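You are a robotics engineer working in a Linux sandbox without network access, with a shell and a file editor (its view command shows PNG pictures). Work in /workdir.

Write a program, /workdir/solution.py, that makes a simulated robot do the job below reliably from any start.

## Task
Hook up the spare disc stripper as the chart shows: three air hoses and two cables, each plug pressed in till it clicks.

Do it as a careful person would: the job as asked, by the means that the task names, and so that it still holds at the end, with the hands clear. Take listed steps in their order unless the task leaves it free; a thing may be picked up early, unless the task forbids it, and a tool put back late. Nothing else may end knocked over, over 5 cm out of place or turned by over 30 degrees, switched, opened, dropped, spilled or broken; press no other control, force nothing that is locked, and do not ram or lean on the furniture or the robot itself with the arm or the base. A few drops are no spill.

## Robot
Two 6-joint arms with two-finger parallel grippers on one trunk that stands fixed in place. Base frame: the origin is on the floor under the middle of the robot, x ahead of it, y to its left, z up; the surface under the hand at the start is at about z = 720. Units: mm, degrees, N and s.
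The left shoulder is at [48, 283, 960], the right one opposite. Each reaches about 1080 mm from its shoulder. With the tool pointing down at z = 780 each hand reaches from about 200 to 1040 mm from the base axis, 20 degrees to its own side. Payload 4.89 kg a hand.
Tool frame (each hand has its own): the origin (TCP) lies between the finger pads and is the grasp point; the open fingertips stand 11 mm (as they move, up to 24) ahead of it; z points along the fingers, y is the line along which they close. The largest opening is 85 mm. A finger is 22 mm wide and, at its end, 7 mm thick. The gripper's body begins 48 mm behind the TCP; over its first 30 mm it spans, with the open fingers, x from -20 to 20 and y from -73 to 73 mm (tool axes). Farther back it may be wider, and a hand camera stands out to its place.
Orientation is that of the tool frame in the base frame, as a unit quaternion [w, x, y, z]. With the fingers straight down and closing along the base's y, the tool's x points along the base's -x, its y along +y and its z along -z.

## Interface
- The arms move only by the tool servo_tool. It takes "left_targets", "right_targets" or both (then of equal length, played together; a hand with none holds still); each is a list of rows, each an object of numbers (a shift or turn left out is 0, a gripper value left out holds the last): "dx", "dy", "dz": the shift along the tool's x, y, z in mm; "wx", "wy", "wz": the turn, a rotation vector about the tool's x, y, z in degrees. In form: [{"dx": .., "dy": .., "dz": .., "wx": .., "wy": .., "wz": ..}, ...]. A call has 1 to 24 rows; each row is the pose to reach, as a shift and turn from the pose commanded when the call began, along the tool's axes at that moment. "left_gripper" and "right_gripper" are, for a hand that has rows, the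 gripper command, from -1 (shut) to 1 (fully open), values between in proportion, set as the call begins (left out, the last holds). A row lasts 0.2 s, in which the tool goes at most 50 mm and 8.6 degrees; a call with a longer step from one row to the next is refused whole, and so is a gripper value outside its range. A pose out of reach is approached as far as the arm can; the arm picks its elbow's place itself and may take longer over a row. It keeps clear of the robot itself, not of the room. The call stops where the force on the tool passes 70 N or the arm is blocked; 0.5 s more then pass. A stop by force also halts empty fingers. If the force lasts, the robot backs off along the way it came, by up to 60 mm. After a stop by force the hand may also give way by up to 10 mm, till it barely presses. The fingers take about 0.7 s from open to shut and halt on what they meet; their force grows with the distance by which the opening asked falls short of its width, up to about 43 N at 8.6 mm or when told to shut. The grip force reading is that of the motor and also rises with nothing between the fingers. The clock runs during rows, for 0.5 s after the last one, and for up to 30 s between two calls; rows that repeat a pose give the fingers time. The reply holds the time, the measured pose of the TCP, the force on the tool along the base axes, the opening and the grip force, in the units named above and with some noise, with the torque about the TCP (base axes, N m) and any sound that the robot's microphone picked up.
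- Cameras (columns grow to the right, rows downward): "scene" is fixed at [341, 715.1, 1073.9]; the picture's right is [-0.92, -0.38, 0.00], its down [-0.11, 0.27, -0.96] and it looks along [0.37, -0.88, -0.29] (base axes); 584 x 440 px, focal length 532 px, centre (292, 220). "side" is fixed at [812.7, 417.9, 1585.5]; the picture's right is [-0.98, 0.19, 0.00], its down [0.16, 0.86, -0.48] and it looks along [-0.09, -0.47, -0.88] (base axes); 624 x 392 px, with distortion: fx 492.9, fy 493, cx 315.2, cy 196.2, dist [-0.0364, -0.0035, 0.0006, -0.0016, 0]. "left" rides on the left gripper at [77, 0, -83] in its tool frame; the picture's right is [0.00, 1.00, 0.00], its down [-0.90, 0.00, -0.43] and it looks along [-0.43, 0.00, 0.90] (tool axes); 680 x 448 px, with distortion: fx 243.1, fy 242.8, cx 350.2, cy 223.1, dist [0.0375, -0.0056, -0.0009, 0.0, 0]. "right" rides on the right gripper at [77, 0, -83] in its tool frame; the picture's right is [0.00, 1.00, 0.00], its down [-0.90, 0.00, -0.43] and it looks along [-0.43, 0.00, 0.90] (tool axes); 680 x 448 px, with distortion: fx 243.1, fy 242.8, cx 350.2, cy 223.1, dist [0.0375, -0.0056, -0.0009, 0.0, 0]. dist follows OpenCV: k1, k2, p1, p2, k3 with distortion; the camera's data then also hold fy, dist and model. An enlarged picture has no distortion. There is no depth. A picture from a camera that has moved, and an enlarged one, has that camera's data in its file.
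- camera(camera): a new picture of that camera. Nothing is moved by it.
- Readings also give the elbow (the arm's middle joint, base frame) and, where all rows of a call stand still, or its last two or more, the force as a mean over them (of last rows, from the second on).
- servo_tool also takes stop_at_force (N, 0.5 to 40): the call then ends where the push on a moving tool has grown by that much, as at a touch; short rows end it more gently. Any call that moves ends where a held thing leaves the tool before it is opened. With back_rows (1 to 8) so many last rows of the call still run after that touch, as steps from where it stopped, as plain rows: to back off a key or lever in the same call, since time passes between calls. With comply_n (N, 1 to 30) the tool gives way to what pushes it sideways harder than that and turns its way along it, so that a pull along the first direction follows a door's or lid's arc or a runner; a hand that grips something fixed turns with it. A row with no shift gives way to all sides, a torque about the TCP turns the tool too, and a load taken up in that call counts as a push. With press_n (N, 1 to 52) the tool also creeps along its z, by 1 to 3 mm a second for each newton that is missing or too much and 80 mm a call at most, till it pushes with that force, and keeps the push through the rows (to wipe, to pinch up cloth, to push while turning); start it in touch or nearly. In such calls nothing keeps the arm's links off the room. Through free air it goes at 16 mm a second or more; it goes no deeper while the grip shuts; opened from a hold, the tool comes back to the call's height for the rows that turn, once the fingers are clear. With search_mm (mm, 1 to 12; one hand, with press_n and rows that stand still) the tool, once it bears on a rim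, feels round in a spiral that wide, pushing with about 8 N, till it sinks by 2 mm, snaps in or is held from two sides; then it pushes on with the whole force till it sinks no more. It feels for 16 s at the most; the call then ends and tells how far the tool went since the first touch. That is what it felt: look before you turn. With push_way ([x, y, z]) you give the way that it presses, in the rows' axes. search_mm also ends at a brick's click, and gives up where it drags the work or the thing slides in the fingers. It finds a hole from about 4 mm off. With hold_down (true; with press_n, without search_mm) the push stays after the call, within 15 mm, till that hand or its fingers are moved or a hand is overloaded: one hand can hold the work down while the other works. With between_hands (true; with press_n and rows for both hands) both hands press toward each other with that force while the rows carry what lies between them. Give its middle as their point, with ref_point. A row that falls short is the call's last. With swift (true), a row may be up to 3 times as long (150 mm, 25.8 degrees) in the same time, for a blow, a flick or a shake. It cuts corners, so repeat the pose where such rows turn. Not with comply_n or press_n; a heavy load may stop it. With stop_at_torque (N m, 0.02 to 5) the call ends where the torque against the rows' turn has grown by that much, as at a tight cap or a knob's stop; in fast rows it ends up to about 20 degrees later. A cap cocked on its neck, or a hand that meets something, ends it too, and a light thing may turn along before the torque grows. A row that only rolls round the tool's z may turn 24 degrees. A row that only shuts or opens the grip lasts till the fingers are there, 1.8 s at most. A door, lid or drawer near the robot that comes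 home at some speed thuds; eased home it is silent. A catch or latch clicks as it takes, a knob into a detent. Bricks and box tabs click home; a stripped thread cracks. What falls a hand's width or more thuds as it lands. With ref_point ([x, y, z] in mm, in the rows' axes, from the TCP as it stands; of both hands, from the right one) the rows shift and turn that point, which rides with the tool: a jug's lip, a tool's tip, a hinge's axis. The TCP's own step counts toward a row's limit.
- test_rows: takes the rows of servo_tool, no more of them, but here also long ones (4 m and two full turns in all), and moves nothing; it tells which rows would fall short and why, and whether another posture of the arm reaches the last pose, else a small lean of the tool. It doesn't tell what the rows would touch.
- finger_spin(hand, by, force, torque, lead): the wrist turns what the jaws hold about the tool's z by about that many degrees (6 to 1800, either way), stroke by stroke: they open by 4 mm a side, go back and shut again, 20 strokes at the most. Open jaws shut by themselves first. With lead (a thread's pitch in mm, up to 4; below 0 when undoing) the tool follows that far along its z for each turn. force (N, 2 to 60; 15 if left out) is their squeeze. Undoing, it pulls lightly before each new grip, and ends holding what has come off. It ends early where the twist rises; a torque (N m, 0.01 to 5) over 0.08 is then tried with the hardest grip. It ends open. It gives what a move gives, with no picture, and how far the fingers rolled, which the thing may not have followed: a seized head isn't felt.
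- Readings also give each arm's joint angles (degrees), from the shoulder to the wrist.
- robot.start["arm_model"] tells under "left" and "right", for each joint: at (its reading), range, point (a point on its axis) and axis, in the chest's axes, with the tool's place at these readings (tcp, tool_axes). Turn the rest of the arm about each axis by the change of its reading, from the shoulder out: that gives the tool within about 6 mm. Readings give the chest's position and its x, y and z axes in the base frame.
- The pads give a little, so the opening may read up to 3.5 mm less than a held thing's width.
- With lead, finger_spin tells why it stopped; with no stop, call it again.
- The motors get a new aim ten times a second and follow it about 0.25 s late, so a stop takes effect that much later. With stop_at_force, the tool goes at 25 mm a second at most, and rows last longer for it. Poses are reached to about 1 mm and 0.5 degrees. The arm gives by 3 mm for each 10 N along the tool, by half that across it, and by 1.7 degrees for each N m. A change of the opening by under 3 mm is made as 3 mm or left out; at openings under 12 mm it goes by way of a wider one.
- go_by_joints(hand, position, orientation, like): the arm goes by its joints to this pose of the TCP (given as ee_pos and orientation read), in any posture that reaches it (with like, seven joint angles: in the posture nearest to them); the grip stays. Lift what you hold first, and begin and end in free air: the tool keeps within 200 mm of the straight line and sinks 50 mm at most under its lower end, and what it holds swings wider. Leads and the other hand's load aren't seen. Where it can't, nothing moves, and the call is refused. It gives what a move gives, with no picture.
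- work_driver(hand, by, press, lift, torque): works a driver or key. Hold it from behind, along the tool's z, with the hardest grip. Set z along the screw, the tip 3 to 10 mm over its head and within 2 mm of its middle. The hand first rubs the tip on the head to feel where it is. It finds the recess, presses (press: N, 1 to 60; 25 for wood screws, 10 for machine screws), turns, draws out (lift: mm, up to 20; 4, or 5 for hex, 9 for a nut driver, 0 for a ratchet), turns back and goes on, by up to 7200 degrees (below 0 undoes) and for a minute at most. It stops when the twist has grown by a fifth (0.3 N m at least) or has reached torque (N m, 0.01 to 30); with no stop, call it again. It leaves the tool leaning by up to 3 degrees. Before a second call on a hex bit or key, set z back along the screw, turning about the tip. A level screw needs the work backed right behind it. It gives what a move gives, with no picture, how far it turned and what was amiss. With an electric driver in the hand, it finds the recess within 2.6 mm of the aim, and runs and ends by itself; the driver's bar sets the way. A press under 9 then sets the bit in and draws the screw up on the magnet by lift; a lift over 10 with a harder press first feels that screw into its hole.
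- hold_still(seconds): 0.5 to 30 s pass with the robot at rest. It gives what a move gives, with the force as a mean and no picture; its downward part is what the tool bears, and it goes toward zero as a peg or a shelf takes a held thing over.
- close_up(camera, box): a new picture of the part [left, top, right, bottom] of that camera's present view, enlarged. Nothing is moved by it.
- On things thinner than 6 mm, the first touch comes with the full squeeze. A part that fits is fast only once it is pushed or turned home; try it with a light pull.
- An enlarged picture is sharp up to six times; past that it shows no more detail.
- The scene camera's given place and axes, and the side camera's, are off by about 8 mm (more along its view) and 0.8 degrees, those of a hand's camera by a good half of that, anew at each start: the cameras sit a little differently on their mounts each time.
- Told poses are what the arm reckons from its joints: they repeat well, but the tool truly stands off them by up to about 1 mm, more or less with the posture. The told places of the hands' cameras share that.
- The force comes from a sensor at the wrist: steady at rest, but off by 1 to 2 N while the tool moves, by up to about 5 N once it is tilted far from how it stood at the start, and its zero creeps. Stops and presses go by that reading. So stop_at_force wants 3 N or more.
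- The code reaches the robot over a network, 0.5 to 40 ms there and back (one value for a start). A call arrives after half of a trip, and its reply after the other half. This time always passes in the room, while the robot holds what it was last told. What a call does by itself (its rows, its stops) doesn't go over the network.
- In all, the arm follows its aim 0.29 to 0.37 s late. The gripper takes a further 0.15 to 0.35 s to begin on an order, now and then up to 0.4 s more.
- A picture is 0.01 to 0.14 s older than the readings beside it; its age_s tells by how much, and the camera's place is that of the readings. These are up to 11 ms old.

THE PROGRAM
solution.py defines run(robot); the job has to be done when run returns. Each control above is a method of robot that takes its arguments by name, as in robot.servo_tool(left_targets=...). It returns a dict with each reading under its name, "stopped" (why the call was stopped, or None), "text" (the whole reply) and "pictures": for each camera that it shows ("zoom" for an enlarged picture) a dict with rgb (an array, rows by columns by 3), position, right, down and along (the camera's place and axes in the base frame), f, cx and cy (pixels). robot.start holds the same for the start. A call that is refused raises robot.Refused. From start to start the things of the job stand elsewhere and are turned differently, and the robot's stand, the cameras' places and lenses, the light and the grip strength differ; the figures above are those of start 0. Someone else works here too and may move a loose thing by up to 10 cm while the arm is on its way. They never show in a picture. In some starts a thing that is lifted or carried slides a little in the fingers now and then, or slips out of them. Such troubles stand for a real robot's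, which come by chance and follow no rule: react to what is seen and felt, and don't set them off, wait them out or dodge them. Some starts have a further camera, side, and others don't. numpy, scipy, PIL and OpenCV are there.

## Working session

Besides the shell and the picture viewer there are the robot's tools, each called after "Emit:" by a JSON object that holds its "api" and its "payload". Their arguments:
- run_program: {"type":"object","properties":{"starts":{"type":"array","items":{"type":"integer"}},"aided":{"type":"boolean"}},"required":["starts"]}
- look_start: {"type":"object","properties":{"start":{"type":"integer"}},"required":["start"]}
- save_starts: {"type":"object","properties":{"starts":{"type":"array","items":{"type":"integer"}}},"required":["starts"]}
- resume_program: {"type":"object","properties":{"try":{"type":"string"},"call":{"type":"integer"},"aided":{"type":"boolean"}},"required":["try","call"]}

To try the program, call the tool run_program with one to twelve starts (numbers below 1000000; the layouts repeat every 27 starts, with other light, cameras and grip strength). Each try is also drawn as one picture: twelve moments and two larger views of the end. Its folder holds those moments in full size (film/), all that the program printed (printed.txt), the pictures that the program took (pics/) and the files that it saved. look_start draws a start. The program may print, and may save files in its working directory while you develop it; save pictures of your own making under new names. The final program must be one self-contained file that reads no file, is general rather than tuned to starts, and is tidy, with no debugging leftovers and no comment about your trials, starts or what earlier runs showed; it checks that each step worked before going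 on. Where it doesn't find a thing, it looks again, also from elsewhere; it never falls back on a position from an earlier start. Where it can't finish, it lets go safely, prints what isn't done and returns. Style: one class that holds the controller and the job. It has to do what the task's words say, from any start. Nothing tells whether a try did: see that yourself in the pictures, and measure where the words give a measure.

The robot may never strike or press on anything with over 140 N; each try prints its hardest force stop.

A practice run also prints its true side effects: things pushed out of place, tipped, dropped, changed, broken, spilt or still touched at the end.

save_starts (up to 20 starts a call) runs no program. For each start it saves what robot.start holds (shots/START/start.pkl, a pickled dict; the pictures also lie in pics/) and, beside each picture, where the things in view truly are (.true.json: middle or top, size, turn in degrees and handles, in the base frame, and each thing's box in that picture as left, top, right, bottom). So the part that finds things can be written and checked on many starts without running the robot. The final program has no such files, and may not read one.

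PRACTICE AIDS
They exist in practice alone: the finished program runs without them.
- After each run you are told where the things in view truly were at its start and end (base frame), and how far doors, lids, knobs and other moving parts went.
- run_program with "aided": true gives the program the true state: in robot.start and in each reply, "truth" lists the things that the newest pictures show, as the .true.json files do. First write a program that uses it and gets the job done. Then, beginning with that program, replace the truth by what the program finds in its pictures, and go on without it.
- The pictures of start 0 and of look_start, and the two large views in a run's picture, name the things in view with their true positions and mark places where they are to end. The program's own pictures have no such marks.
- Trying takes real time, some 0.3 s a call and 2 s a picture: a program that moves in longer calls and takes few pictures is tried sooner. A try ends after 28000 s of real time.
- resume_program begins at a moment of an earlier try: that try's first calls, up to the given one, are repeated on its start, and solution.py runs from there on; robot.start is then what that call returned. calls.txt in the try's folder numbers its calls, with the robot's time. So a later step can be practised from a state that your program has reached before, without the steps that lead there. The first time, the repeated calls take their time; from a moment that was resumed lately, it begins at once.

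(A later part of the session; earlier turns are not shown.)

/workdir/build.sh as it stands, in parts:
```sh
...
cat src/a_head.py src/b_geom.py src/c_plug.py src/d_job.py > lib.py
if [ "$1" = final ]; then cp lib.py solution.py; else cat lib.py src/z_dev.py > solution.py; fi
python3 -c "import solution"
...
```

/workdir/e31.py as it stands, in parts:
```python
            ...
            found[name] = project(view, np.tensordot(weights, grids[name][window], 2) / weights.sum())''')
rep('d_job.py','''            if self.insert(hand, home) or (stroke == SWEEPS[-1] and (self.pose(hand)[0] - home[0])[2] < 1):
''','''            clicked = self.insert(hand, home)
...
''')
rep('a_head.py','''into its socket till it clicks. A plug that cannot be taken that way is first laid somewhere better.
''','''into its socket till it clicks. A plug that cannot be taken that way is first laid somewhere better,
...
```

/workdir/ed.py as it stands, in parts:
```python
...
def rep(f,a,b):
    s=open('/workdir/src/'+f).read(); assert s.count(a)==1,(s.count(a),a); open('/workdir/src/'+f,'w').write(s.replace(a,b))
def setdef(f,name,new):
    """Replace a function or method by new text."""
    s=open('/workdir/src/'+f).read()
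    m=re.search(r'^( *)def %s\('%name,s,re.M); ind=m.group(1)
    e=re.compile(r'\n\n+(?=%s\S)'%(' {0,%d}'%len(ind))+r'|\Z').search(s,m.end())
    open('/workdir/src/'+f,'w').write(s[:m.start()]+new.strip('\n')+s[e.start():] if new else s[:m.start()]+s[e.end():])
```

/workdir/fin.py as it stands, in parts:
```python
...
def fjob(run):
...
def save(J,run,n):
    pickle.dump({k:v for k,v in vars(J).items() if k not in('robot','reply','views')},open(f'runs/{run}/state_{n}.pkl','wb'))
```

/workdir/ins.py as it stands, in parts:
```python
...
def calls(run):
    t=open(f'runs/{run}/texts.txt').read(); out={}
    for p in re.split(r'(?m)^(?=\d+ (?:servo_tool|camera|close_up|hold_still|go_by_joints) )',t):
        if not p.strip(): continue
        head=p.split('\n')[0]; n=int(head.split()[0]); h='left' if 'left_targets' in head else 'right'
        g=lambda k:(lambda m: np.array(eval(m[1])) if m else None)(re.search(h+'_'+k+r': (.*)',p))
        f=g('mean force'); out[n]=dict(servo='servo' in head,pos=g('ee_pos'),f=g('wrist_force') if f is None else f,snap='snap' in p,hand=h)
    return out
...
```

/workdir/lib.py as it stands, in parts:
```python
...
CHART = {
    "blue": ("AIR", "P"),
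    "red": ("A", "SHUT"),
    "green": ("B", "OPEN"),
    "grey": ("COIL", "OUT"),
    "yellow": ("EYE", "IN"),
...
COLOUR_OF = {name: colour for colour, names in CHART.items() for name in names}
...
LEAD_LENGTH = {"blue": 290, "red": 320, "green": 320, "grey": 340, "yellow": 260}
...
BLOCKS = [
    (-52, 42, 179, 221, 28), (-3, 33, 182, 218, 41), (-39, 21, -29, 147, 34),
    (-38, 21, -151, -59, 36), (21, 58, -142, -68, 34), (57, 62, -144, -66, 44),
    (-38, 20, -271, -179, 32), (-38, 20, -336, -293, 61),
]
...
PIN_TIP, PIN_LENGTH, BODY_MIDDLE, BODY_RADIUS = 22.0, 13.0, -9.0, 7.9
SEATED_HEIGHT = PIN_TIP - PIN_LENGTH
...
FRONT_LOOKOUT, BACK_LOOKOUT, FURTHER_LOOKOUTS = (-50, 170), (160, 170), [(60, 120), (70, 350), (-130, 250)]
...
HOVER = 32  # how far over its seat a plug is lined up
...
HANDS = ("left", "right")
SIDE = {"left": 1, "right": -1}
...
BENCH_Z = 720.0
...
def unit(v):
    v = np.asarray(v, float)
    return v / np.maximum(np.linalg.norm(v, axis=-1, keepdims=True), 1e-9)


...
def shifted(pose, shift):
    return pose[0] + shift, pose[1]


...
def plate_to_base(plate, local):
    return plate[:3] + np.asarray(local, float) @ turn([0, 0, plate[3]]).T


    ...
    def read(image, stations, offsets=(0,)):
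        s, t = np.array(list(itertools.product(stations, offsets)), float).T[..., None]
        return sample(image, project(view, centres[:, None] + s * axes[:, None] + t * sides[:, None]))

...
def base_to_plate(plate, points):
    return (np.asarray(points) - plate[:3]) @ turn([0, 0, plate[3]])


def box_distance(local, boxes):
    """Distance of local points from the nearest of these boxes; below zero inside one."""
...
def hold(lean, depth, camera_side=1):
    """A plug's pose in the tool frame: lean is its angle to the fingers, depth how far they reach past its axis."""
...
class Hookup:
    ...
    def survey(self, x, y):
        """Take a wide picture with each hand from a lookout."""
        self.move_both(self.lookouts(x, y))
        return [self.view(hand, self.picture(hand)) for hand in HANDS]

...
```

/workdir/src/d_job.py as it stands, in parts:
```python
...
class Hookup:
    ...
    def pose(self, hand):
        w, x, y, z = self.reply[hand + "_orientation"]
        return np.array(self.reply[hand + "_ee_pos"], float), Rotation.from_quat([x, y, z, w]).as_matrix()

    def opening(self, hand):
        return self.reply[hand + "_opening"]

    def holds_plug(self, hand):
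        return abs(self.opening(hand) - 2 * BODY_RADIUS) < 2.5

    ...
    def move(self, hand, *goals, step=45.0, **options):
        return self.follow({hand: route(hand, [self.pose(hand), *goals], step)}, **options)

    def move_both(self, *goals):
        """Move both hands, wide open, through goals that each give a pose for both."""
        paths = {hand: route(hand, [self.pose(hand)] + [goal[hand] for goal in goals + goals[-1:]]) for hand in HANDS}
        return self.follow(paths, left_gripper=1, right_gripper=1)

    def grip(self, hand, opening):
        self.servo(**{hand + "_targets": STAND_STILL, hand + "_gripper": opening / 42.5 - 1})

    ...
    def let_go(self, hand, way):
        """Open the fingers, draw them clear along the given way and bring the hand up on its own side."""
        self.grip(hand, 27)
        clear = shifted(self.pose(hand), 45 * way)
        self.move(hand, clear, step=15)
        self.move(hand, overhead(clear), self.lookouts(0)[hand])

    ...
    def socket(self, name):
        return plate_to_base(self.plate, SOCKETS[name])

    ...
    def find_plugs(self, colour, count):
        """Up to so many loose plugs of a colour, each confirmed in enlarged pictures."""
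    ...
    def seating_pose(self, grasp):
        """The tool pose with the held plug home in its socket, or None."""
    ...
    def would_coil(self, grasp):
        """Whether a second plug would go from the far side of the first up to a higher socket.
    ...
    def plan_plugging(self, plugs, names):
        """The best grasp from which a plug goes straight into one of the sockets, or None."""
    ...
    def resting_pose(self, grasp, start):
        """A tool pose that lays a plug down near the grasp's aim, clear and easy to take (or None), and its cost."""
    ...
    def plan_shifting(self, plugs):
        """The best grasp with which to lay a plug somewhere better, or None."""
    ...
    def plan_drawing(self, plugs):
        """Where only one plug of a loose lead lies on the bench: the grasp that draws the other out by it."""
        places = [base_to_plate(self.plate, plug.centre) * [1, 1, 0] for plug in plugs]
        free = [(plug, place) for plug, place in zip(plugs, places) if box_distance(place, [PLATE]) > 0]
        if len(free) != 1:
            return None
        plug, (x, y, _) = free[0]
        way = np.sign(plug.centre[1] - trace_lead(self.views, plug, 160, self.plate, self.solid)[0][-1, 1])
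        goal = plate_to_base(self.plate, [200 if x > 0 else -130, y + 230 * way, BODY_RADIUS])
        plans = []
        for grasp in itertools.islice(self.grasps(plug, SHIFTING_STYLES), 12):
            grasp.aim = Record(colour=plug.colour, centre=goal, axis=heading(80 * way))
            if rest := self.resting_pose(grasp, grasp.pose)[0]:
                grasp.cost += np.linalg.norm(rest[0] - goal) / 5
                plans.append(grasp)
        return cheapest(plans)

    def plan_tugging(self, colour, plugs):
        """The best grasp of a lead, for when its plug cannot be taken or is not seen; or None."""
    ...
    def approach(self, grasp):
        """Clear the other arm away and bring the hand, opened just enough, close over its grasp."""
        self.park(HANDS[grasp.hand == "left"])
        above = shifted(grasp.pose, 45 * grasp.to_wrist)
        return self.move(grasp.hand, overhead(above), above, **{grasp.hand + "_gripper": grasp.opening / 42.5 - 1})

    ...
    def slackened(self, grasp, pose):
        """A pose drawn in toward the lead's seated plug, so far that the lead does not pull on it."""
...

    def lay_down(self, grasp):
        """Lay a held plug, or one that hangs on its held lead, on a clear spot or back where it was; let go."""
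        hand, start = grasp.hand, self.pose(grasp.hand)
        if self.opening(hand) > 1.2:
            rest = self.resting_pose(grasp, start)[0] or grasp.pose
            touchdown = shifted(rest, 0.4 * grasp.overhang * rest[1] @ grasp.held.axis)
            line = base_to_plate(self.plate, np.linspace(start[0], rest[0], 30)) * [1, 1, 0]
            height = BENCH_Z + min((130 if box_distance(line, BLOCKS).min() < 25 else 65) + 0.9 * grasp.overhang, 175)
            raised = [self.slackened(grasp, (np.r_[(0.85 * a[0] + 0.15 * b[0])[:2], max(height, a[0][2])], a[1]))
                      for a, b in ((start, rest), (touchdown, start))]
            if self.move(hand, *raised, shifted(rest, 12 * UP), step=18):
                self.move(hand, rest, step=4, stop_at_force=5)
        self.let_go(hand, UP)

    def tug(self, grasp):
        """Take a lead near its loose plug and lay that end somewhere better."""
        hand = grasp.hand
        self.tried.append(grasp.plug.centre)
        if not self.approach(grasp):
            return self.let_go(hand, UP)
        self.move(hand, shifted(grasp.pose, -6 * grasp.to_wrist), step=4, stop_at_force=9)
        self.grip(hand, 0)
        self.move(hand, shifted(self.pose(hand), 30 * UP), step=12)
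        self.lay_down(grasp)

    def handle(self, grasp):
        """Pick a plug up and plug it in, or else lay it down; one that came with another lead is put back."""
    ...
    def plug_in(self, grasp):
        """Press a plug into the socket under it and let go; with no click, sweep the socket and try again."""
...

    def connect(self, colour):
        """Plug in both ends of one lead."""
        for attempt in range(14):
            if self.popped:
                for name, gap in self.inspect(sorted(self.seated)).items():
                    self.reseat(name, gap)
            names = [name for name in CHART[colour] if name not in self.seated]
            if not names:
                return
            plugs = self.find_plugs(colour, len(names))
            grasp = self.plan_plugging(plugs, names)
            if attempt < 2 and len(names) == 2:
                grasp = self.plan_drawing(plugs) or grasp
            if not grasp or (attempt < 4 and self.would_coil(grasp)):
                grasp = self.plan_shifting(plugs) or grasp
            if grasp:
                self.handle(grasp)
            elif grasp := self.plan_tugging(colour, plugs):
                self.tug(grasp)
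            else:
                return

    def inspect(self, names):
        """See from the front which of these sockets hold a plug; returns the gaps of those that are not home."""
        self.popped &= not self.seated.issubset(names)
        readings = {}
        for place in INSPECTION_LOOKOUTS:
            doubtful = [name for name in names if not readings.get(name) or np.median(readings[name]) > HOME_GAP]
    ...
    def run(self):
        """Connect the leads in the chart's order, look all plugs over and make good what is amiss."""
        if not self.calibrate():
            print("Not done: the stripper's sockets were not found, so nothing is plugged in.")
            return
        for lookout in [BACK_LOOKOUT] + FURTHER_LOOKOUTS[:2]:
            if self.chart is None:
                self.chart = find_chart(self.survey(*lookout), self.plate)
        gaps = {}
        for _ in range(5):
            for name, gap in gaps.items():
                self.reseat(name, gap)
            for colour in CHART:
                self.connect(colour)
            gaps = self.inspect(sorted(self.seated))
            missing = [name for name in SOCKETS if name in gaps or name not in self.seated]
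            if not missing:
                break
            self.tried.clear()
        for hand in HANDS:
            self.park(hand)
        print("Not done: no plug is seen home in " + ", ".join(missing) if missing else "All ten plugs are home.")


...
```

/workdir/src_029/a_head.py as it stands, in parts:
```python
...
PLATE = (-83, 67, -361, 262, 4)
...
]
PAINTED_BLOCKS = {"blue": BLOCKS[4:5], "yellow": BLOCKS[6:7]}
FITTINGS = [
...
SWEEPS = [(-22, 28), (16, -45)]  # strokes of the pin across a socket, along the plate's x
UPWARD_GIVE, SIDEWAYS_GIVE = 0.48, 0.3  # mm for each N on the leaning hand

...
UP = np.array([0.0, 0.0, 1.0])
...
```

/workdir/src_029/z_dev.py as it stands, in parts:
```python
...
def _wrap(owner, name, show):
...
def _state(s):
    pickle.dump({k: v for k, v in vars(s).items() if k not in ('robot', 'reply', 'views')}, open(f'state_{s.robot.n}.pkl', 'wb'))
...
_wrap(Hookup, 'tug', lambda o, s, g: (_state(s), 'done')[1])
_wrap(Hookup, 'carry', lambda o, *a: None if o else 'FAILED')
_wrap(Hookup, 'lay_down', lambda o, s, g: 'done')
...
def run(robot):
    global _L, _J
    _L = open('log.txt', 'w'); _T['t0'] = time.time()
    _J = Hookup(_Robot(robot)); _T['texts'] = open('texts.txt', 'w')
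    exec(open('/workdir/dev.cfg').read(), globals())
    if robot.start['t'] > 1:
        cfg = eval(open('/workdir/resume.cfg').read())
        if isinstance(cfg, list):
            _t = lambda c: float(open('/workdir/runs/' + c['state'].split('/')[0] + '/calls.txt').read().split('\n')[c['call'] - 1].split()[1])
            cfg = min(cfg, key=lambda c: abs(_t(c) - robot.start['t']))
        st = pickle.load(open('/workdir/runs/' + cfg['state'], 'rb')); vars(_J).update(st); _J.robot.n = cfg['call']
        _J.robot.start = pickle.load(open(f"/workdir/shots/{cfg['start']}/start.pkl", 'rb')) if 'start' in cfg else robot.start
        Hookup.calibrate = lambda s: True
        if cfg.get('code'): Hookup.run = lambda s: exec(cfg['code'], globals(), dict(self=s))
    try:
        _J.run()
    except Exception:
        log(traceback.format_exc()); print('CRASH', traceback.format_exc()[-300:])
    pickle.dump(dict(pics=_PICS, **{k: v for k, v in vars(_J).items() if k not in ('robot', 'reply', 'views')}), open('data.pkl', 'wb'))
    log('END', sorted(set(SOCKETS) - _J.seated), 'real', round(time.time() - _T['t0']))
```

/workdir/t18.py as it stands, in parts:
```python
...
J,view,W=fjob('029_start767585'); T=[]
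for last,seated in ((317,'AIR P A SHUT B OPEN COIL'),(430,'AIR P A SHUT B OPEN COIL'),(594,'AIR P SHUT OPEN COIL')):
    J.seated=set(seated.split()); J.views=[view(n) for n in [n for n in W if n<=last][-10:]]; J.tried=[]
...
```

View /workdir/tmp/m.png

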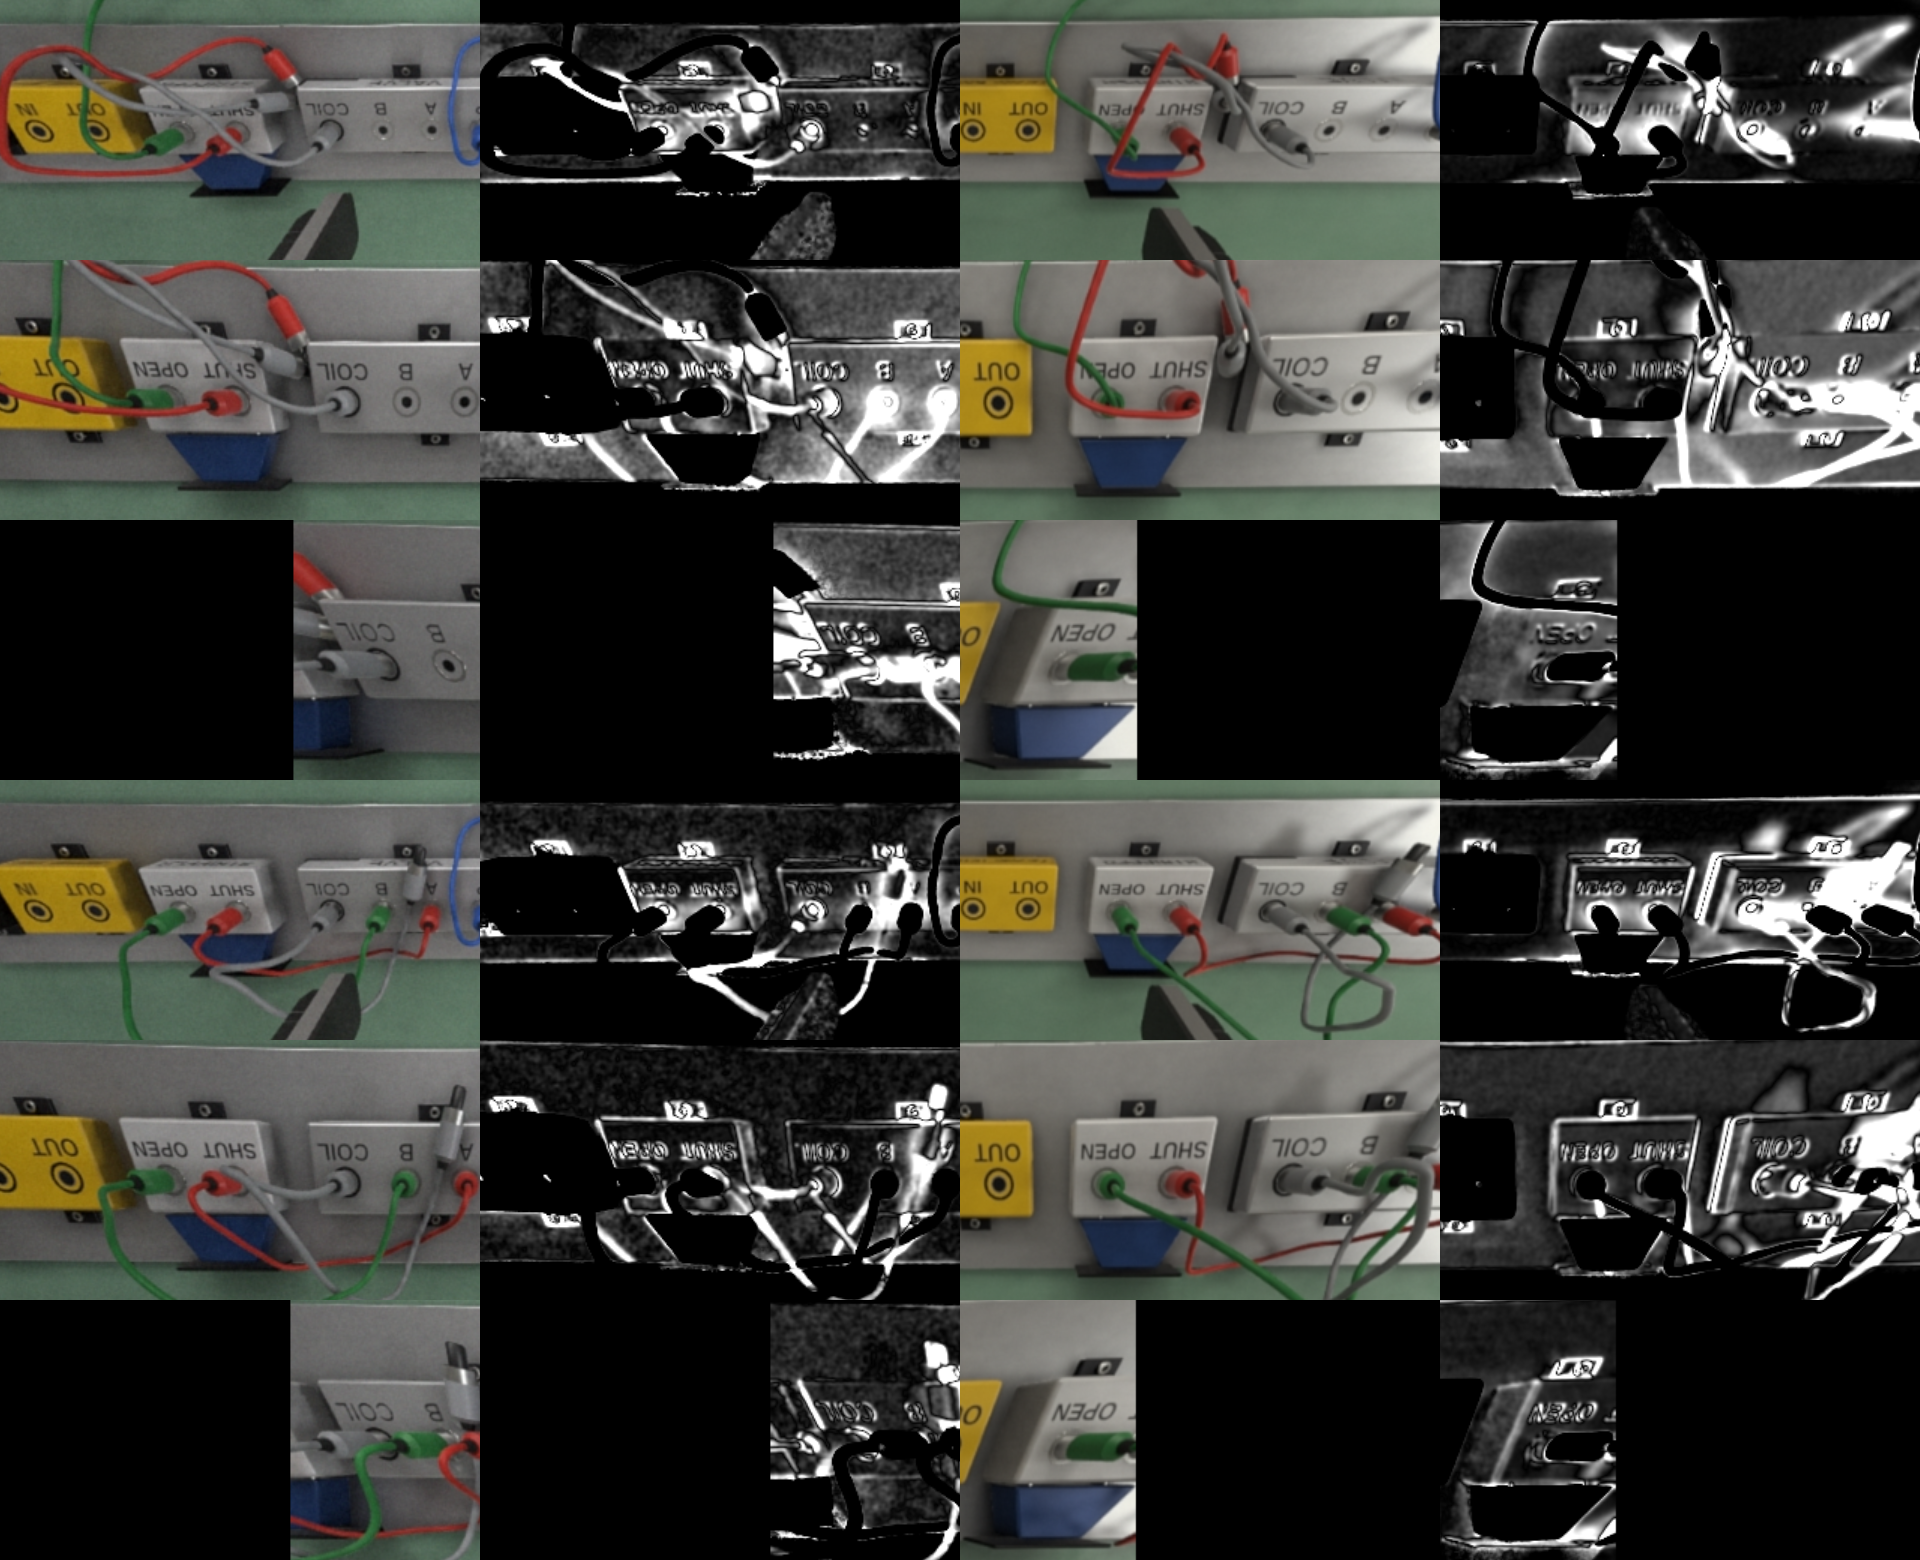

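```bash
cd /workdir && python3 - <<'E'
from ed import *
rep('a_head.py','''PAINTED_BLOCKS = {''','''CRAMPED = [PLATE, (67, 92, -172, -38, 4)]  # the plate, and the strip behind the stripper's back wall
PAINTED_BLOCKS = {''')
rep('d_job.py','''"""Where only one plug of a loose lead lies on the bench: the grasp that draws the other out by it."""''','''"""Where only one plug of a loose lead lies in the open: the grasp that draws the other out by it."""''')
rep('d_job.py','''in zip(plugs, places) if box_distance(place, [PLATE]) > 0]''','''in zip(plugs, places) if box_distance(place, CRAMPED) > 0]''')
rep('d_job.py','''            if self.move(hand, *raised, shifted(rest, 12 * UP), step=18):
                self.move(hand, rest, step=4, stop_at_force=5)
''','''            if not self.move(hand, *raised, shifted(rest, 12 * UP), step=18, stop_at_force=SNAG_FORCE):
                rest = grasp.pose
                back = shifted(start, max(self.pose(hand)[0][2] - start[0][2] - 15, 0) * UP)
                self.move(hand, back, start, step=18, stop_at_force=SNAG_FORCE)
            self.move(hand, rest, step=4, stop_at_force=5)
''')
rep('d_job.py','''self.move(hand, shifted(self.pose(hand), 30 * UP), step=12)''','''self.move(hand, shifted(self.pose(hand), 30 * UP), step=12, stop_at_force=SNAG_FORCE)''')
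rep('a_head.py','''UPWARD_GIVE,''','''SNAG_FORCE = 8  # a lead that pulls harder than this has caught on something
UPWARD_GIVE,''')
E
grep -h "leaves the tool\|left the tool\|slip" runs/028_*/texts.txt | sort | uniq -c | sort -rn | head -5;  grep -h "servo" runs/02[78]_*/log.txt | grep -v "None \[" | sed 's/.*open [0-9.]* //' | sed 's/[0-9.]\+/N/g' | sort | uniq -c | sort -rn | head; grep -B3 -A12 "lay_down" runs/027_start36/log.txt | cut -c1-200 | head -40
```

```text
      1 stopped in row 5 (right hand): the held thing left the tool; the commanded pose is now the measured one
      1 stopped in row 5 (left hand): the held thing left the tool; the commanded pose is now the measured one
      1 stopped in row 4 (right hand): the held thing left the tool; the commanded pose is now the measured one
      1 stopped in row 18 (right hand): the held thing left the tool; the commanded pose is now the measured one
     11 stopped in row N (right hand): the force on the tool changed by as much as was asked; the  []
     11 stopped in row N (left hand): the force on the tool changed by as much as was asked; the c []
      3 stopped in row N (right hand): the held thing left the tool; the commanded pose is now the []
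      3 stopped in row N (right hand): the force on the tool changed by as much as was asked; the []
      3 stopped in row N (left hand): the held thing left the tool; the commanded pose is now the  []
      2 stopped in row N (right hand): it sank and bears again, or is held from two sides; the com []
      2 stopped in row N (left hand): the force on the tool changed by as much as was asked; the  []
      1 stopped in row N (right hand): the held thing left the tool; the commanded pose is now th ['heard: thud']
      1 stopped in row N (left hand): it sank and bears again, or is held from two sides; the comm []
[124 c84] pick True open 15.5 (0.2s)
[124 c85] look_in_hand [10.8 -0.4 19.5] lean 89.4 open 15.5 base [799.6 -83.9 771.2] tilt 89.0 TRUE [([779.0, 274.0, 728.0], -3.0, 90), ([799.0, -85.0, 773.0], -5.0, 90)] (0.2s)
[124 c85] resting_pose       [842.9 -72.2 748.3] cost 42 (0.3s)
[136 c90] lay_down done (0.3s)
[136 c90] handle seated 2 real 190 (0.8s)
[140 c95] measure_plug       [812.5 -88.7 724.8] h-89 e1 s0.95 l0.82 (0.1s)
[140 c95] measure_plug       [811.9 -85.7 729.1] h-89 e-0 s0.87 l1.00 (0.1s)
[140 c95] measure_plug       [811.9 -85.6 728.7] h-89 e-0 s0.87 l1.00 (0.1s)
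[140 c95] confirm   [811.7 -86.  733.9] h-89 e6 l0.94 => [812.  -85.6 727.9] h-89 e0 (0.3s)
[140 c96] measure_plug       [787.1 285.3 727.9] h100 e1 s0.85 l1.00 (0.1s)
[140 c96] confirm   [787.4 286.8 729.1] h99 e4 l0.90 => [787.1 285.3 727.9] h100 e0 (0.1s)
[140 c96] find_plugs red 2 ['[812.  -85.6 727.9] h-89 e0', '[787.1 285.3 727.9] h100 e0'] TRUE [([787.0, 285.0, 728.0], -20.0, 90), ([812.0, -85.0, 728.0], -179.0, 90)] (0.8s)
[140 c96] plan_plugging left [787.1 285.3 727.9] h100 e0 -> A held [ 1.7  0.  27.5] lean 45.0 wrist [0.0, 0.0, 1.0] open 22 cost 6 (0.1s)
[148 c99] measure_plug       [787.1 285.9 728.2] h100 e0 s0.79 l1.00 (0.1s)
[151 c102] measure_plug       [787.2 285.9 728.8] h99 e1 s0.72 l0.98 (0.1s)
[155 c104] pick True open 15.5 (0.3s)
--
[218 c141] pick True open 15.2 (0.2s)
[218 c142] look_in_hand [ 7.9 -0.5 27.4] lean 89.4 open 15.2 base [774.1 -68.9 767.2] tilt 89.2 TRUE [([698.0, 182.0, 763.0], -2.0, 0), ([773.0, -74.0, 772.0], -8.0, 89)] (0.2s)
[218 c142] resting_pose       [829.7 -15.9 756.2] cost 56 (0.0s)
[231 c147] lay_down done (0.1s)
[231 c147] handle seated 3 real 386 (0.5s)
[235 c152] measure_plug       [840.9 -33.1 728.1] h-58 e-2 s0.89 l0.88 (0.1s)
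[235 c152] measure_plug       [841.2 -33.1 726.9] h-58 e-2 s0.87 l1.00 (0.1s)
[235 c152] measure_plug       [841.2 -33.1 727.1] h-58 e-2 s0.87 l1.00 (0.1s)
[235 c152] confirm   [840.7 -33.7 730.9] h-58 e-0 l0.91 => [841.  -33.3 727.9] h-58 e0 (0.3s)
[235 c152] find_plugs red 1 ['[841.  -33.3 727.9] h-58 e0'] TRUE [([698.0, 182.0, 763.0], -2.0, 0), ([841.0, -33.0, 728.0], -75.0, 88)] (0.9s)
[235 c152] plan_plugging right [841.  -33.3 727.9] h-58 e0 -> SHUT held [ 1.7  0.  27.5] lean 45.0 wrist [0.0, 0.0, 1.0] open 22 cost 0 (0.0s)
[244 c155] measure_plug       [851.7 -50.1 728.2] h-67 e-1 s0.80 l1.00 (0.1s)
[248 c158] measure_plug       [853.5 -51.3 727.9] h-64 e1 s0.77 l0.97 (0.1s)
[251 c160] pick True open 15.2 (0.2s)
[251 c161] look_in_hand [ 2.5 -0.1 29.5] lean 45.9 open 15.2 base [852.6 -52.5 772.3] tilt 91.1 TRUE [([698.0, 182.0, 763.0], -2.0, 0), ([853.0, -53.0, 772.0], -156.0, 90)] (0.3s)
[259 c164] look_in_hand [ 2.9 -0.4 29. ] lean 46.8 open 15.2 base [697.9  17.  797.3] tilt 0.6 TRUE [([698.0, 182.0, 763.0], -2.0, 0), ([698.0, 17.0, 797.0], 165.0, 1)] (0.2s)
--
[296 c188] look_in_hand [ 0.2  0.2 30.4] lean 62.4 open 13.9 base [779.8  42.3 771.6] tilt 89.8 TRUE [([937.0, 366.0, 728.0], -36.0, 90), ([779.0, 43.0, 770.0], -169.0, 90)] (0.4s)
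[296 c188] resting_pose       [806.8  75.1 755.7] cost 49 (0.4s)
[296 c189]     servo left {} [795.7, 67.8, 850.0] [-1.0, 1.4, 0.9] open 0.0 stopped in row 6 (left hand): the held thing left the tool; the commanded pose is now the  []
[306 c192] lay_down done (0.5s)
[306 c192] handle seated 4 real 513 (1.2s)
[310 c196] measure_plug       [949.9 362.2 718. ] h49 e5 s0.71 l0.94 (0.1s)
```

```bash
cd /workdir && python3 - <<'E'
from ed import *
setdef('d_job.py','lay_down','''    def lay_down(self, grasp):
        """Lay a held plug, or one that hangs on its held lead, on a clear spot or back where it was; let go."""
        hand, start = grasp.hand, self.pose(grasp.hand)
        if self.holds_something(hand):
            rest = self.resting_pose(grasp, start)[0] or grasp.pose
            touchdown = shifted(rest, 0.4 * grasp.overhang * rest[1] @ grasp.held.axis)
            line = base_to_plate(self.plate, np.linspace(start[0], rest[0], 30)) * [1, 1, 0]
            height = BENCH_Z + min((130 if box_distance(line, BLOCKS).min() < 25 else 65) + 0.9 * grasp.overhang, 175)
            raised = [self.slackened(grasp, (np.r_[(0.85 * a[0] + 0.15 * b[0])[:2], max(height, a[0][2])], a[1]))
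                      for a, b in ((start, rest), (touchdown, start))]
            if not self.haul(hand, *raised, shifted(rest, 12 * UP)) and self.holds_something(hand):
                rest = grasp.pose
                self.haul(hand, shifted(start, max(self.pose(hand)[0][2] - start[0][2] - 15, 0) * UP), start)
            if self.holds_something(hand):
                self.move(hand, rest, step=4, stop_at_force=5)
        self.let_go(hand, UP)

    def lay_out(self, grasp):
        """Lift a whole lead off the plate by its held plug, and lay it out on the bench behind."""
        hand, colour, side = grasp.hand, grasp.plug.colour, SIDE[grasp.hand]
        near_end, far_end = plate_to_base(self.plate, [[160, y * side - 50, BODY_RADIUS] for y in (190, -130)])
        top, axes = shifted(self.pose(hand), (LEAD_LENGTH[colour] + 60) * UP)
        self.haul(hand, (top, axes), (np.r_[far_end[:2], top[2]], axes))
        grasp.aim = Record(colour=colour, centre=near_end, axis=unit(near_end - far_end))
        self.lay_down(grasp)
''')
rep('d_job.py','''self.move(hand, shifted(self.pose(hand), 30 * UP), step=12, stop_at_force=SNAG_FORCE)''','''self.haul(hand, shifted(self.pose(hand), 30 * UP))''')
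rep('d_job.py','''    def holds_plug(self, hand):''','''    def holds_something(self, hand):
        return self.opening(hand) > 1.2

    def holds_plug(self, hand):''')
rep('d_job.py','''    def move_both(self, *goals):''','''    def haul(self, hand, *goals):
        """Move with a lead in tow, slowly enough to stop where it snags."""
        return self.move(hand, *goals, step=18, stop_at_force=SNAG_FORCE)

    def move_both(self, *goals):''')
setdef('d_job.py','reseat','''    def unplug(self, name, gap=0):
        """Draw a plug that stands this far out of its socket; returns the grasp that holds it, or None."""
        self.seated.discard(name)
        plug = Record(colour=COLOUR_OF[name], centre=self.socket(name) + (SEATED_HEIGHT + gap) * UP, axis=-UP)
        for hand in sorted(HANDS, key=lambda hand: -SIDE[hand] * plug.centre[1]):
            grasp = Record(plug=plug, hand=hand, held=hold(45, 8), opening=27, socket=name, overhang=0, aim=plug)
            if home := self.seating_pose(grasp):
                grasp.pose, grasp.to_wrist = shifted(home, gap * UP), -home[1][:, 2]
                if self.approach(grasp) and self.move(hand, grasp.pose, step=5, stop_at_force=10):
                    self.grip(hand, 0)
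                    if 13 < self.opening(hand) < 17.5:
                        self.move(hand, shifted(home, HOVER * UP), step=4)
                        return grasp
                self.let_go(hand, grasp.to_wrist)
        self.seated.add(name)
        return None

    def reseat(self, gaps):
        """Draw the plugs that stand out of their sockets by these gaps, and plug them in anew."""
        for name, gap in gaps.items():
            if grasp := self.unplug(name, gap):
                self.plug_in(grasp)
''')
setdef('d_job.py','connect','''    def connect(self, colour):
        """Plug in both ends of one lead; where the second cannot be had, draw the first again and start afresh."""
        tugs = 0
        for attempt in range(14):
            if self.popped:
                self.reseat(self.inspect(sorted(self.seated)))
            done = [name for name in CHART[colour] if name in self.seated]
            names = [name for name in CHART[colour] if name not in done]
            if not names:
                return
            plugs = self.find_plugs(colour, len(names))
            grasp = self.plan_plugging(plugs, names)
            if attempt < 2 and not done:
                grasp = self.plan_drawing(plugs) or grasp
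            if not grasp or (attempt < 4 and self.would_coil(grasp)):
                grasp = self.plan_shifting(plugs) or grasp
            if grasp:
                self.handle(grasp)
            elif (tugs < 3 or not done) and (grasp := self.plan_tugging(colour, plugs)):
                self.tug(grasp)
                tugs += 1
            elif done and (grasp := self.unplug(done[0])):
                self.lay_out(grasp)
                tugs = 0
            else:
                return
''')
rep('d_job.py','''            for name, gap in gaps.items():
                self.reseat(name, gap)
            for colour in CHART:''','''            self.reseat(gaps)
            for colour in CHART:''')
rep('z_dev.py','''_wrap(Hookup, 'carry',''','''_wrap(Hookup, 'unplug', lambda o, s, *a: f"{a} {bool(o)}"); _wrap(Hookup, 'lay_out', lambda o, s, g: (_state(s), 'done')[1])
_wrap(Hookup, 'haul', lambda o, *a: None if o else 'FAILED')
_wrap(Hookup, 'carry',''')
E
sh build.sh; cat dev.cfg; cat > mk.py <<'E'
from fin import *
run='029_start767585'; J,view,W=fjob(run); print([n for n in W if n<620])
E
python3 mk.py; sed -n '212,218p;276,282p;388,394p;554,560p' runs/029_start767585/calls.txt
```

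```text
1455 lines
[2, 3, 5, 6, 8, 9, 11, 12, 14, 15, 17, 18, 20, 21, 47, 48, 67, 68, 92, 93, 120, 121, 145, 146, 172, 173, 191, 192, 217, 218, 226, 227, 246, 247, 255, 256, 281, 282, 291, 292, 299, 300, 308, 309, 316, 317, 352, 353, 363, 364, 394, 395, 402, 403, 412, 413, 422, 423, 429, 430, 449, 450, 458, 459, 466, 467, 474, 475, 479, 480, 520, 521, 528, 529, 558, 559, 567, 568, 576, 577, 586, 587, 593, 594, 610, 611, 619]
212 345.8 s servo_tool
213 347.4 s servo_tool
214 348.9 s servo_tool
215 351.7 s servo_tool
216 355.3 s servo_tool
217 355.4 s camera
218 355.5 s camera
276 435.1 s servo_tool
277 436.7 s servo_tool
278 438.1 s servo_tool
279 441.1 s servo_tool
280 444.8 s servo_tool
281 444.8 s camera
282 444.9 s camera
388 564.8 s servo_tool
389 566.6 s servo_tool
390 568.6 s servo_tool
391 570.3 s servo_tool
392 573.1 s servo_tool
393 576.7 s servo_tool
394 576.8 s camera
554 757.9 s servo_tool
555 759.6 s servo_tool
556 762.4 s servo_tool
557 766.0 s servo_tool
558 766.1 s camera
559 766.2 s camera
560 768.8 s close_up
```

```bash
cd /workdir && cat > mk.py <<'E'
from fin import *
run='029_start767585'; J,view,W=fjob(run); C=[]
lay="self.views=self.survey(*BACK_LOOKOUT)+self.survey(*FRONT_LOOKOUT); self.lay_out(self.unplug('COIL')); self.connect('grey')"
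for n,s,code in ((215,'AIR P A SHUT B OPEN',"self.connect('grey')"),(279,'AIR P A SHUT B OPEN COIL',lay),(392,'AIR P A SHUT B OPEN COIL',lay),(556,'AIR P SHUT OPEN COIL',lay)):
    J.seated=set(s.split()); J.tried=[]; save(J,run,n); C.append(dict(state=f'{run}/state_{n}.pkl',call=n,start=767585,code=code))
open('resume.cfg','w').write(repr(C))
E
python3 mk.py; echo "_FILM=True" > dev.cfg; cat lg.sh
```

```text
cut -c1-${2:-215} runs/$1/log.txt | grep -v "measure_plug\|^  \|confirm\|handle seated\|calibrate" | sed -e "s/(right hand)\|(left hand)//; s/: the force on the tool changed by as much as was asked; the c\?//; s/{'stop_at_force': \([0-9]*\)}/F\1/; s/ None \[\]//; s/([0-9.]*s)$//; s/\.0\b//g; s/, / /g; s/  */ /g"
```

Emit:
{"api": "resume_program", "payload": {"try": "029_start767585", "call": 215, "aided": true}}

```text
start 767585: the program ran to its end; ended at 536 s after 154 calls; force stops 0; side effects: none; picture: runs/032_start767585/film.png
truly, at the start (base frame, mm): blue hose middle [583.0, 13.0, 723.0]; blue hose plug middle [584.0, 183.0, 728.0], turned -1.0 degrees; blue hose plug middle [582.0, -157.0, 728.0], turned 180.0 degrees; red hose middle [790.0, -70.0, 723.0]; red hose plug middle [773.0, 113.0, 728.0], turned 1.0 degrees; red hose plug middle [806.0, -252.0, 728.0], turned -179.0 degrees; green hose middle [818.0, 74.0, 723.0]; green hose plug middle [821.0, 246.0, 728.0], turned 159.0 degrees; green hose plug middle [851.0, -103.0, 728.0], turned 3.0 degrees; grey cable middle [798.0, 71.0, 728.0]; grey cable plug middle [874.0, 249.0, 728.0], turned 150.0 degrees; grey cable plug middle [773.0, -121.0, 728.0], turned -2.0 degrees; yellow cable middle [959.0, 84.0, 723.0]; yellow cable plug middle [957.0, 239.0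, 728.0], turned -177.0 degrees; yellow cable plug middle [961.0, -71.0, 728.0], turned -8.0 degrees
truly, at the end (base frame, mm): blue hose middle [665.0, 189.0, 773.0]; blue hose plug middle [698.0, 174.0, 763.0], turned 0.0 degrees; blue hose plug middle [676.0, 250.0, 757.0], turned 165.0 degrees; red hose middle [735.0, 61.0, 772.0]; red hose plug middle [698.0, 132.0, 763.0], turned 14.0 degrees; red hose plug middle [698.0, -32.0, 765.0], turned 166.0 degrees; green hose middle [743.0, -2.0, 792.0]; green hose plug middle [698.0, 90.0, 763.0], turned -13.0 degrees; green hose plug middle [698.0, -78.0, 765.0], turned 171.0 degrees; grey cable middle [725.0, -41.0, 846.0]; grey cable plug middle [698.0, 46.0, 763.0], turned 141.0 degrees; grey cable plug middle [698.0, -152.0, 761.0], turned -136.0 degrees; yellow cable middle [958.0, 84.0, 723.0]; yellow cable plug middle [958.0, 239.0, 728.0], turned -89.0 degrees; yellow cable plug middle [957.0, -71.0, 728.0], turned -168.0 degrees
```

Emit:
{"api": "resume_program", "payload": {"try": "029_start767585", "call": 279, "aided": true}}

```text
start 767585: the program ran to its end; ended at 482 s after 32 calls; force stops 0; side effects: none; picture: runs/033_start767585/film.png
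truly, at the start (base frame, mm): blue hose middle [583.0, 13.0, 723.0]; blue hose plug middle [584.0, 183.0, 728.0], turned -1.0 degrees; blue hose plug middle [582.0, -157.0, 728.0], turned 180.0 degrees; red hose middle [790.0, -70.0, 723.0]; red hose plug middle [773.0, 113.0, 728.0], turned 1.0 degrees; red hose plug middle [806.0, -252.0, 728.0], turned -179.0 degrees; green hose middle [818.0, 74.0, 723.0]; green hose plug middle [821.0, 246.0, 728.0], turned 159.0 degrees; green hose plug middle [851.0, -103.0, 728.0], turned 3.0 degrees; grey cable middle [798.0, 71.0, 728.0]; grey cable plug middle [874.0, 249.0, 728.0], turned 150.0 degrees; grey cable plug middle [773.0, -121.0, 728.0], turned -2.0 degrees; yellow cable middle [959.0, 84.0, 723.0]; yellow cable plug middle [957.0, 239.0, 728.0], turned -177.0 degrees; yellow cable plug middle [961.0, -71.0, 728.0], turned -8.0 degrees
truly, at the end (base frame, mm): blue hose middle [666.0, 190.0, 771.0]; blue hose plug middle [698.0, 174.0, 763.0], turned 0.0 degrees; blue hose plug middle [676.0, 250.0, 757.0], turned 165.0 degrees; red hose middle [739.0, 48.0, 774.0]; red hose plug middle [698.0, 132.0, 763.0], turned 14.0 degrees; red hose plug middle [698.0, -32.0, 765.0], turned 165.0 degrees; green hose middle [743.0, -2.0, 792.0]; green hose plug middle [698.0, 90.0, 763.0], turned -13.0 degrees; green hose plug middle [698.0, -78.0, 765.0], turned 171.0 degrees; grey cable middle [723.0, 150.0, 736.0]; grey cable plug middle [599.0, 136.0, 729.0], turned 141.0 degrees; grey cable plug middle [774.0, -5.0, 728.0], turned -170.0 degrees; yellow cable middle [958.0, 84.0, 723.0]; yellow cable plug middle [958.0, 239.0, 728.0], turned -89.0 degrees; yellow cable plug middle [957.0, -71.0, 728.0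], turned -168.0 degrees
CRASH ); out = old(*a, **k); s = show(out, *a)
                                   ~~~^^^^^^^^^
  File "solution.py", line 1236, in lay_out
    hand, colour, side = grasp.hand, grasp.plug.colour, SIDE[grasp.hand]
                         ^^^^^^^^^^
AttributeError: 'NoneType' object has no attribute 'hand'
```

```bash
cd /workdir && ls runs | tail -4; sh lg.sh 032_start767585 | grep -v resting_pose; echo; sh lg.sh 033_start767585; grep -A14 "^[0-9]* servo" runs/033_start767585/texts.txt | grep "servo\|left_ee_pos\|left_opening\|left_wrist_force\|right_ee_pos\|right_opening" | sed -n 13,60p | cut -c1-150
```

```text
029_start767585
030_start767585
032_start767585
033_start767585
[361 c234] find_plugs grey 2 ['[755.1 382. 727.9] h94 e0'] TRUE [([756 381 728] 4 90) ([775 -7 728] -171 90)] 
[361 c234] plan_plugging left [755.1 382. 727.9] h94 e0 -> COIL held [ 1.7 0. 27.5] lean 45 wrist [0 0 1] open 22 cost 19 
[361 c234] plan_drawing left [755.1 382. 727.9] h94 e0 -> None held [-11.6 0. 17.5] lean -90 wrist [0 0 1] open 22 cost 22 aim [897.9 612. 728.1] 
[381 c246] pick True open 14.8 
[381 c247] look_in_hand [-11.6 0.6 17.5] lean -92.5 open 14.8 base [754.1 381.1 772. ] tilt 92.4 TRUE [([755 381 772] 3 91) ([775 -6 728] -171 90)] 
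[399 c255] lay_down done 
[407 c274] find_plugs grey 2 ['[920.2 485.7 727.9] h-1 e0'] TRUE [([921 485 728] -91 90) ([746 214 734] -170 90)] 
[407 c274] plan_plugging None 
[407 c274] plan_drawing left [920.2 485.7 727.9] h-1 e0 -> None held [-11.6 0. 17.5] lean -90 wrist [0 0 1] open 22 cost 65 aim [897.9 715.7 728.1] 
[425 c286] pick True open 14.8 
[425 c287] look_in_hand [-12. 0.5 17.7] lean -90.7 open 14.8 base [921.2 485.7 772.4] tilt 90.7 TRUE [([922 485 773] -91 89) ([746 213 734] -169 90)] 
[438 c295] lay_down done 
[442 c304] find_plugs grey 2 ['[892. 483.8 727.9] h-38 e0' '[743.2 215.9 727.9] h-85 e-0'] TRUE [([893 484 728] -128 90) ([744 214 734] -175 90)] 
[442 c304] plan_plugging left [892. 483.8 727.9] h-38 e0 -> COIL held [ 1.7 0. 27.5] lean 45 wrist [0 0 1] open 22 cost 153 
[460 c316] pick True open 15.3 
[460 c317] look_in_hand [ 3.1 0.6 26.7] lean 45.3 open 15.3 base [892.8 483.3 774. ] tilt 90.3 TRUE [([893 484 773] -128 90) ([744 214 734] -175 90)] 
[470 c322] look_in_hand [ 2.9 -0. 26.8] lean 45.6 open 15.3 base [697.8 45.8 794.7] tilt 0.7 TRUE [([699 46 795] 141 1) ([808 190 728] 76 88)] 
[477 c327] servo left {} [679.9 46.2 783.2] [-1.7 -2.2 15.6] open 15.3 None ['heard: snap']
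[481 c328] insert True off [-0.2 -0.1 -0.5] 
[490 c338] find_plugs grey 1 ['[811.2 191.5 727.9] h-21 e0'] TRUE [([698 46 763] 141 1) ([812 191 728] 66 88)] 
[490 c338] plan_plugging right [811.2 191.5 727.9] h-21 e0 -> OUT held [ 3.7 0. 26.9] lean 53 wrist [0 0 1] open 22 cost 30 
[510 c352] pick True open 15.3 
[510 c353] look_in_hand [ 3. -0.2 26.7] lean 51.1 open 15.3 base [811. 192.1 772.3] tilt 88.2 TRUE [([698 46 763] 141 1) ([812 191 773] 67 88)] 
[519 c358] look_in_hand [ 4.1 -0.4 27. ] lean 52.7 open 15.3 base [ 697.4 -151.7 792.3] tilt 1.4 TRUE [([698 46 763] 141 1) ([698 -152 793] -136 1)] 
[526 c363] servo right {} [677.8 -151.8 779.7] [0.7 1.3 15.3] open 15.3 None ['heard: snap']
[530 c364] insert True off [-0.3 -0.2 -0.8] 
[536 c369] END ['EYE' 'IN'] real 217

[482 c311] unplug ('COIL',) False 
[482 c311] Traceback (most recent call last):
AttributeError: 'NoneType' object has no attribute 'hand'

[482 c311] END ['EYE' 'IN' 'OUT'] real 35
left_wrist_force: [-0.7, 0.0, 0.7]
left_opening: 85.3
right_ee_pos: [478.8, -539.2, 1019.6]
right_opening: 85.3
290 servo_tool {'left_targets': (11, [-0.8, -122.6, 134.9, 0.1, -45.1, -0.0]), 'left_gripper': -0.3647058823529412} 
left_ee_pos: [649.7, 46.3, 815.2]
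left_wrist_force: [-3.0, -0.3, 2.9]
left_opening: 27.2
right_ee_pos: [479.2, -539.1, 1019.4]
right_opening: 85.3
292 servo_tool {'left_targets': (10, [0.2, -0.1, 44.3, -0.0, 0.0, 0.2]), 'stop_at_force': 10} 
left_ee_pos: [680.8, 45.6, 784.3]
left_wrist_force: [-1.8, -0.1, 3.1]
left_opening: 27.2
right_ee_pos: [479.1, -539.0, 1019.5]
right_opening: 85.3
294 servo_tool {'left_targets': (3, [0]), 'left_gripper': -1.0} 
left_ee_pos: [680.8, 45.6, 784.3]
left_wrist_force: [-2.0, 0.3, 2.7]
left_opening: 0.0
right_ee_pos: [479.1, -539.0, 1019.5]
295 servo_tool {'left_targets': (3, [0]), 'left_gripper': -0.3647058823529412} 
left_ee_pos: [680.8, 45.6, 784.3]
left_wrist_force: [-1.7, 0.1, 3.1]
left_opening: 26.7
right_ee_pos: [479.1, -539.0, 1019.5]
296 servo_tool {'left_targets': (5, [-0.0, -0.0, -45.0, -0.0, -0.0, -0.0])} 
left_ee_pos: [649.0, 46.2, 816.0]
left_wrist_force: [-2.2, 0.1, 2.8]
left_opening: 26.7
right_ee_pos: [479.2, -539.0, 1019.4]
right_opening: 85.3
298 servo_tool {'left_targets': (11, [-129.7, 123.5, -60.5, -0.1, 45.0, 0.1])} 
left_ee_pos: [697.3, 169.5, 951.0]
left_wrist_force: [-0.7, -0.7, 1.1]
left_opening: 26.7
right_ee_pos: [479.3, -539.0, 1019.5]
right_opening: 85.3
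300 servo_tool {'left_targets': (11, [217.3, 370.6, -68.3, 0.1, 0.0, 0.0])} 
left_ee_pos: [479.9, 539.9, 1020.1]
left_wrist_force: [-0.6, 0.1, 1.4]
left_opening: 26.7
right_ee_pos: [479.6, -539.1, 1019.6]
right_opening: 85.3
302 servo_tool {'right_targets': (19, [-170.6, 584.1, 206.3, 0.3, -45.0, 0.0]), 'right_gripper': -0.3647058823529412} 
left_ee_pos: [480.2, 539.9, 1020.2]
left_wrist_force: [-1.1, 0.3, 1.1]
left_opening: 26.7
```

```bash
cd /workdir && python3 - <<'E'
C=eval(open('resume.cfg').read())[:1]
off="self.plan_drawing=self.plan_tugging=lambda *a:None; self.connect('%s')"
C[0]['code']=off%'grey'
import glob,re
for run,upto in (('027_start47',223),('028_start28',297),('028_start39',192)):
    n=max(k for k in (int(re.search(r'state_(\d+)',f)[1]) for f in glob.glob(f'runs/{run}/state_*.pkl')) if k<upto)
    C.append(dict(state=f'{run}/state_{n}.pkl',call=n,start=int(run.split('start')[1]),code=off%'green')); print(run,n,open(f'runs/{run}/calls.txt').read().split('\n')[n-1])
open('resume.cfg','w').write(repr(C))
E
ls shots | tr '\n' ' '
```

```text
027_start47 218 218 316.9 s servo_tool
028_start28 291 291 486.1 s servo_tool
028_start39 187 187 303.8 s servo_tool
0 1 10 11 12 13 14 15 16 17 18 19 2 20 21 22 23 24 25 26 27 28 3 393693 4 5 54 6 63800 674226 7 767585 8 9 
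```

Emit:
{"api": "save_starts", "payload": {"starts": [47,28,39]}}

```text
shots/47: start.pkl, pics/000_scene.true.json, pics/000_right.true.json, pics/000_left.true.json, pics/000_side.true.json
shots/28: start.pkl, pics/000_scene.true.json, pics/000_right.true.json, pics/000_left.true.json, pics/000_side.true.json
shots/39: start.pkl, pics/000_scene.true.json, pics/000_right.true.json, pics/000_left.true.json, pics/000_side.true.json
```

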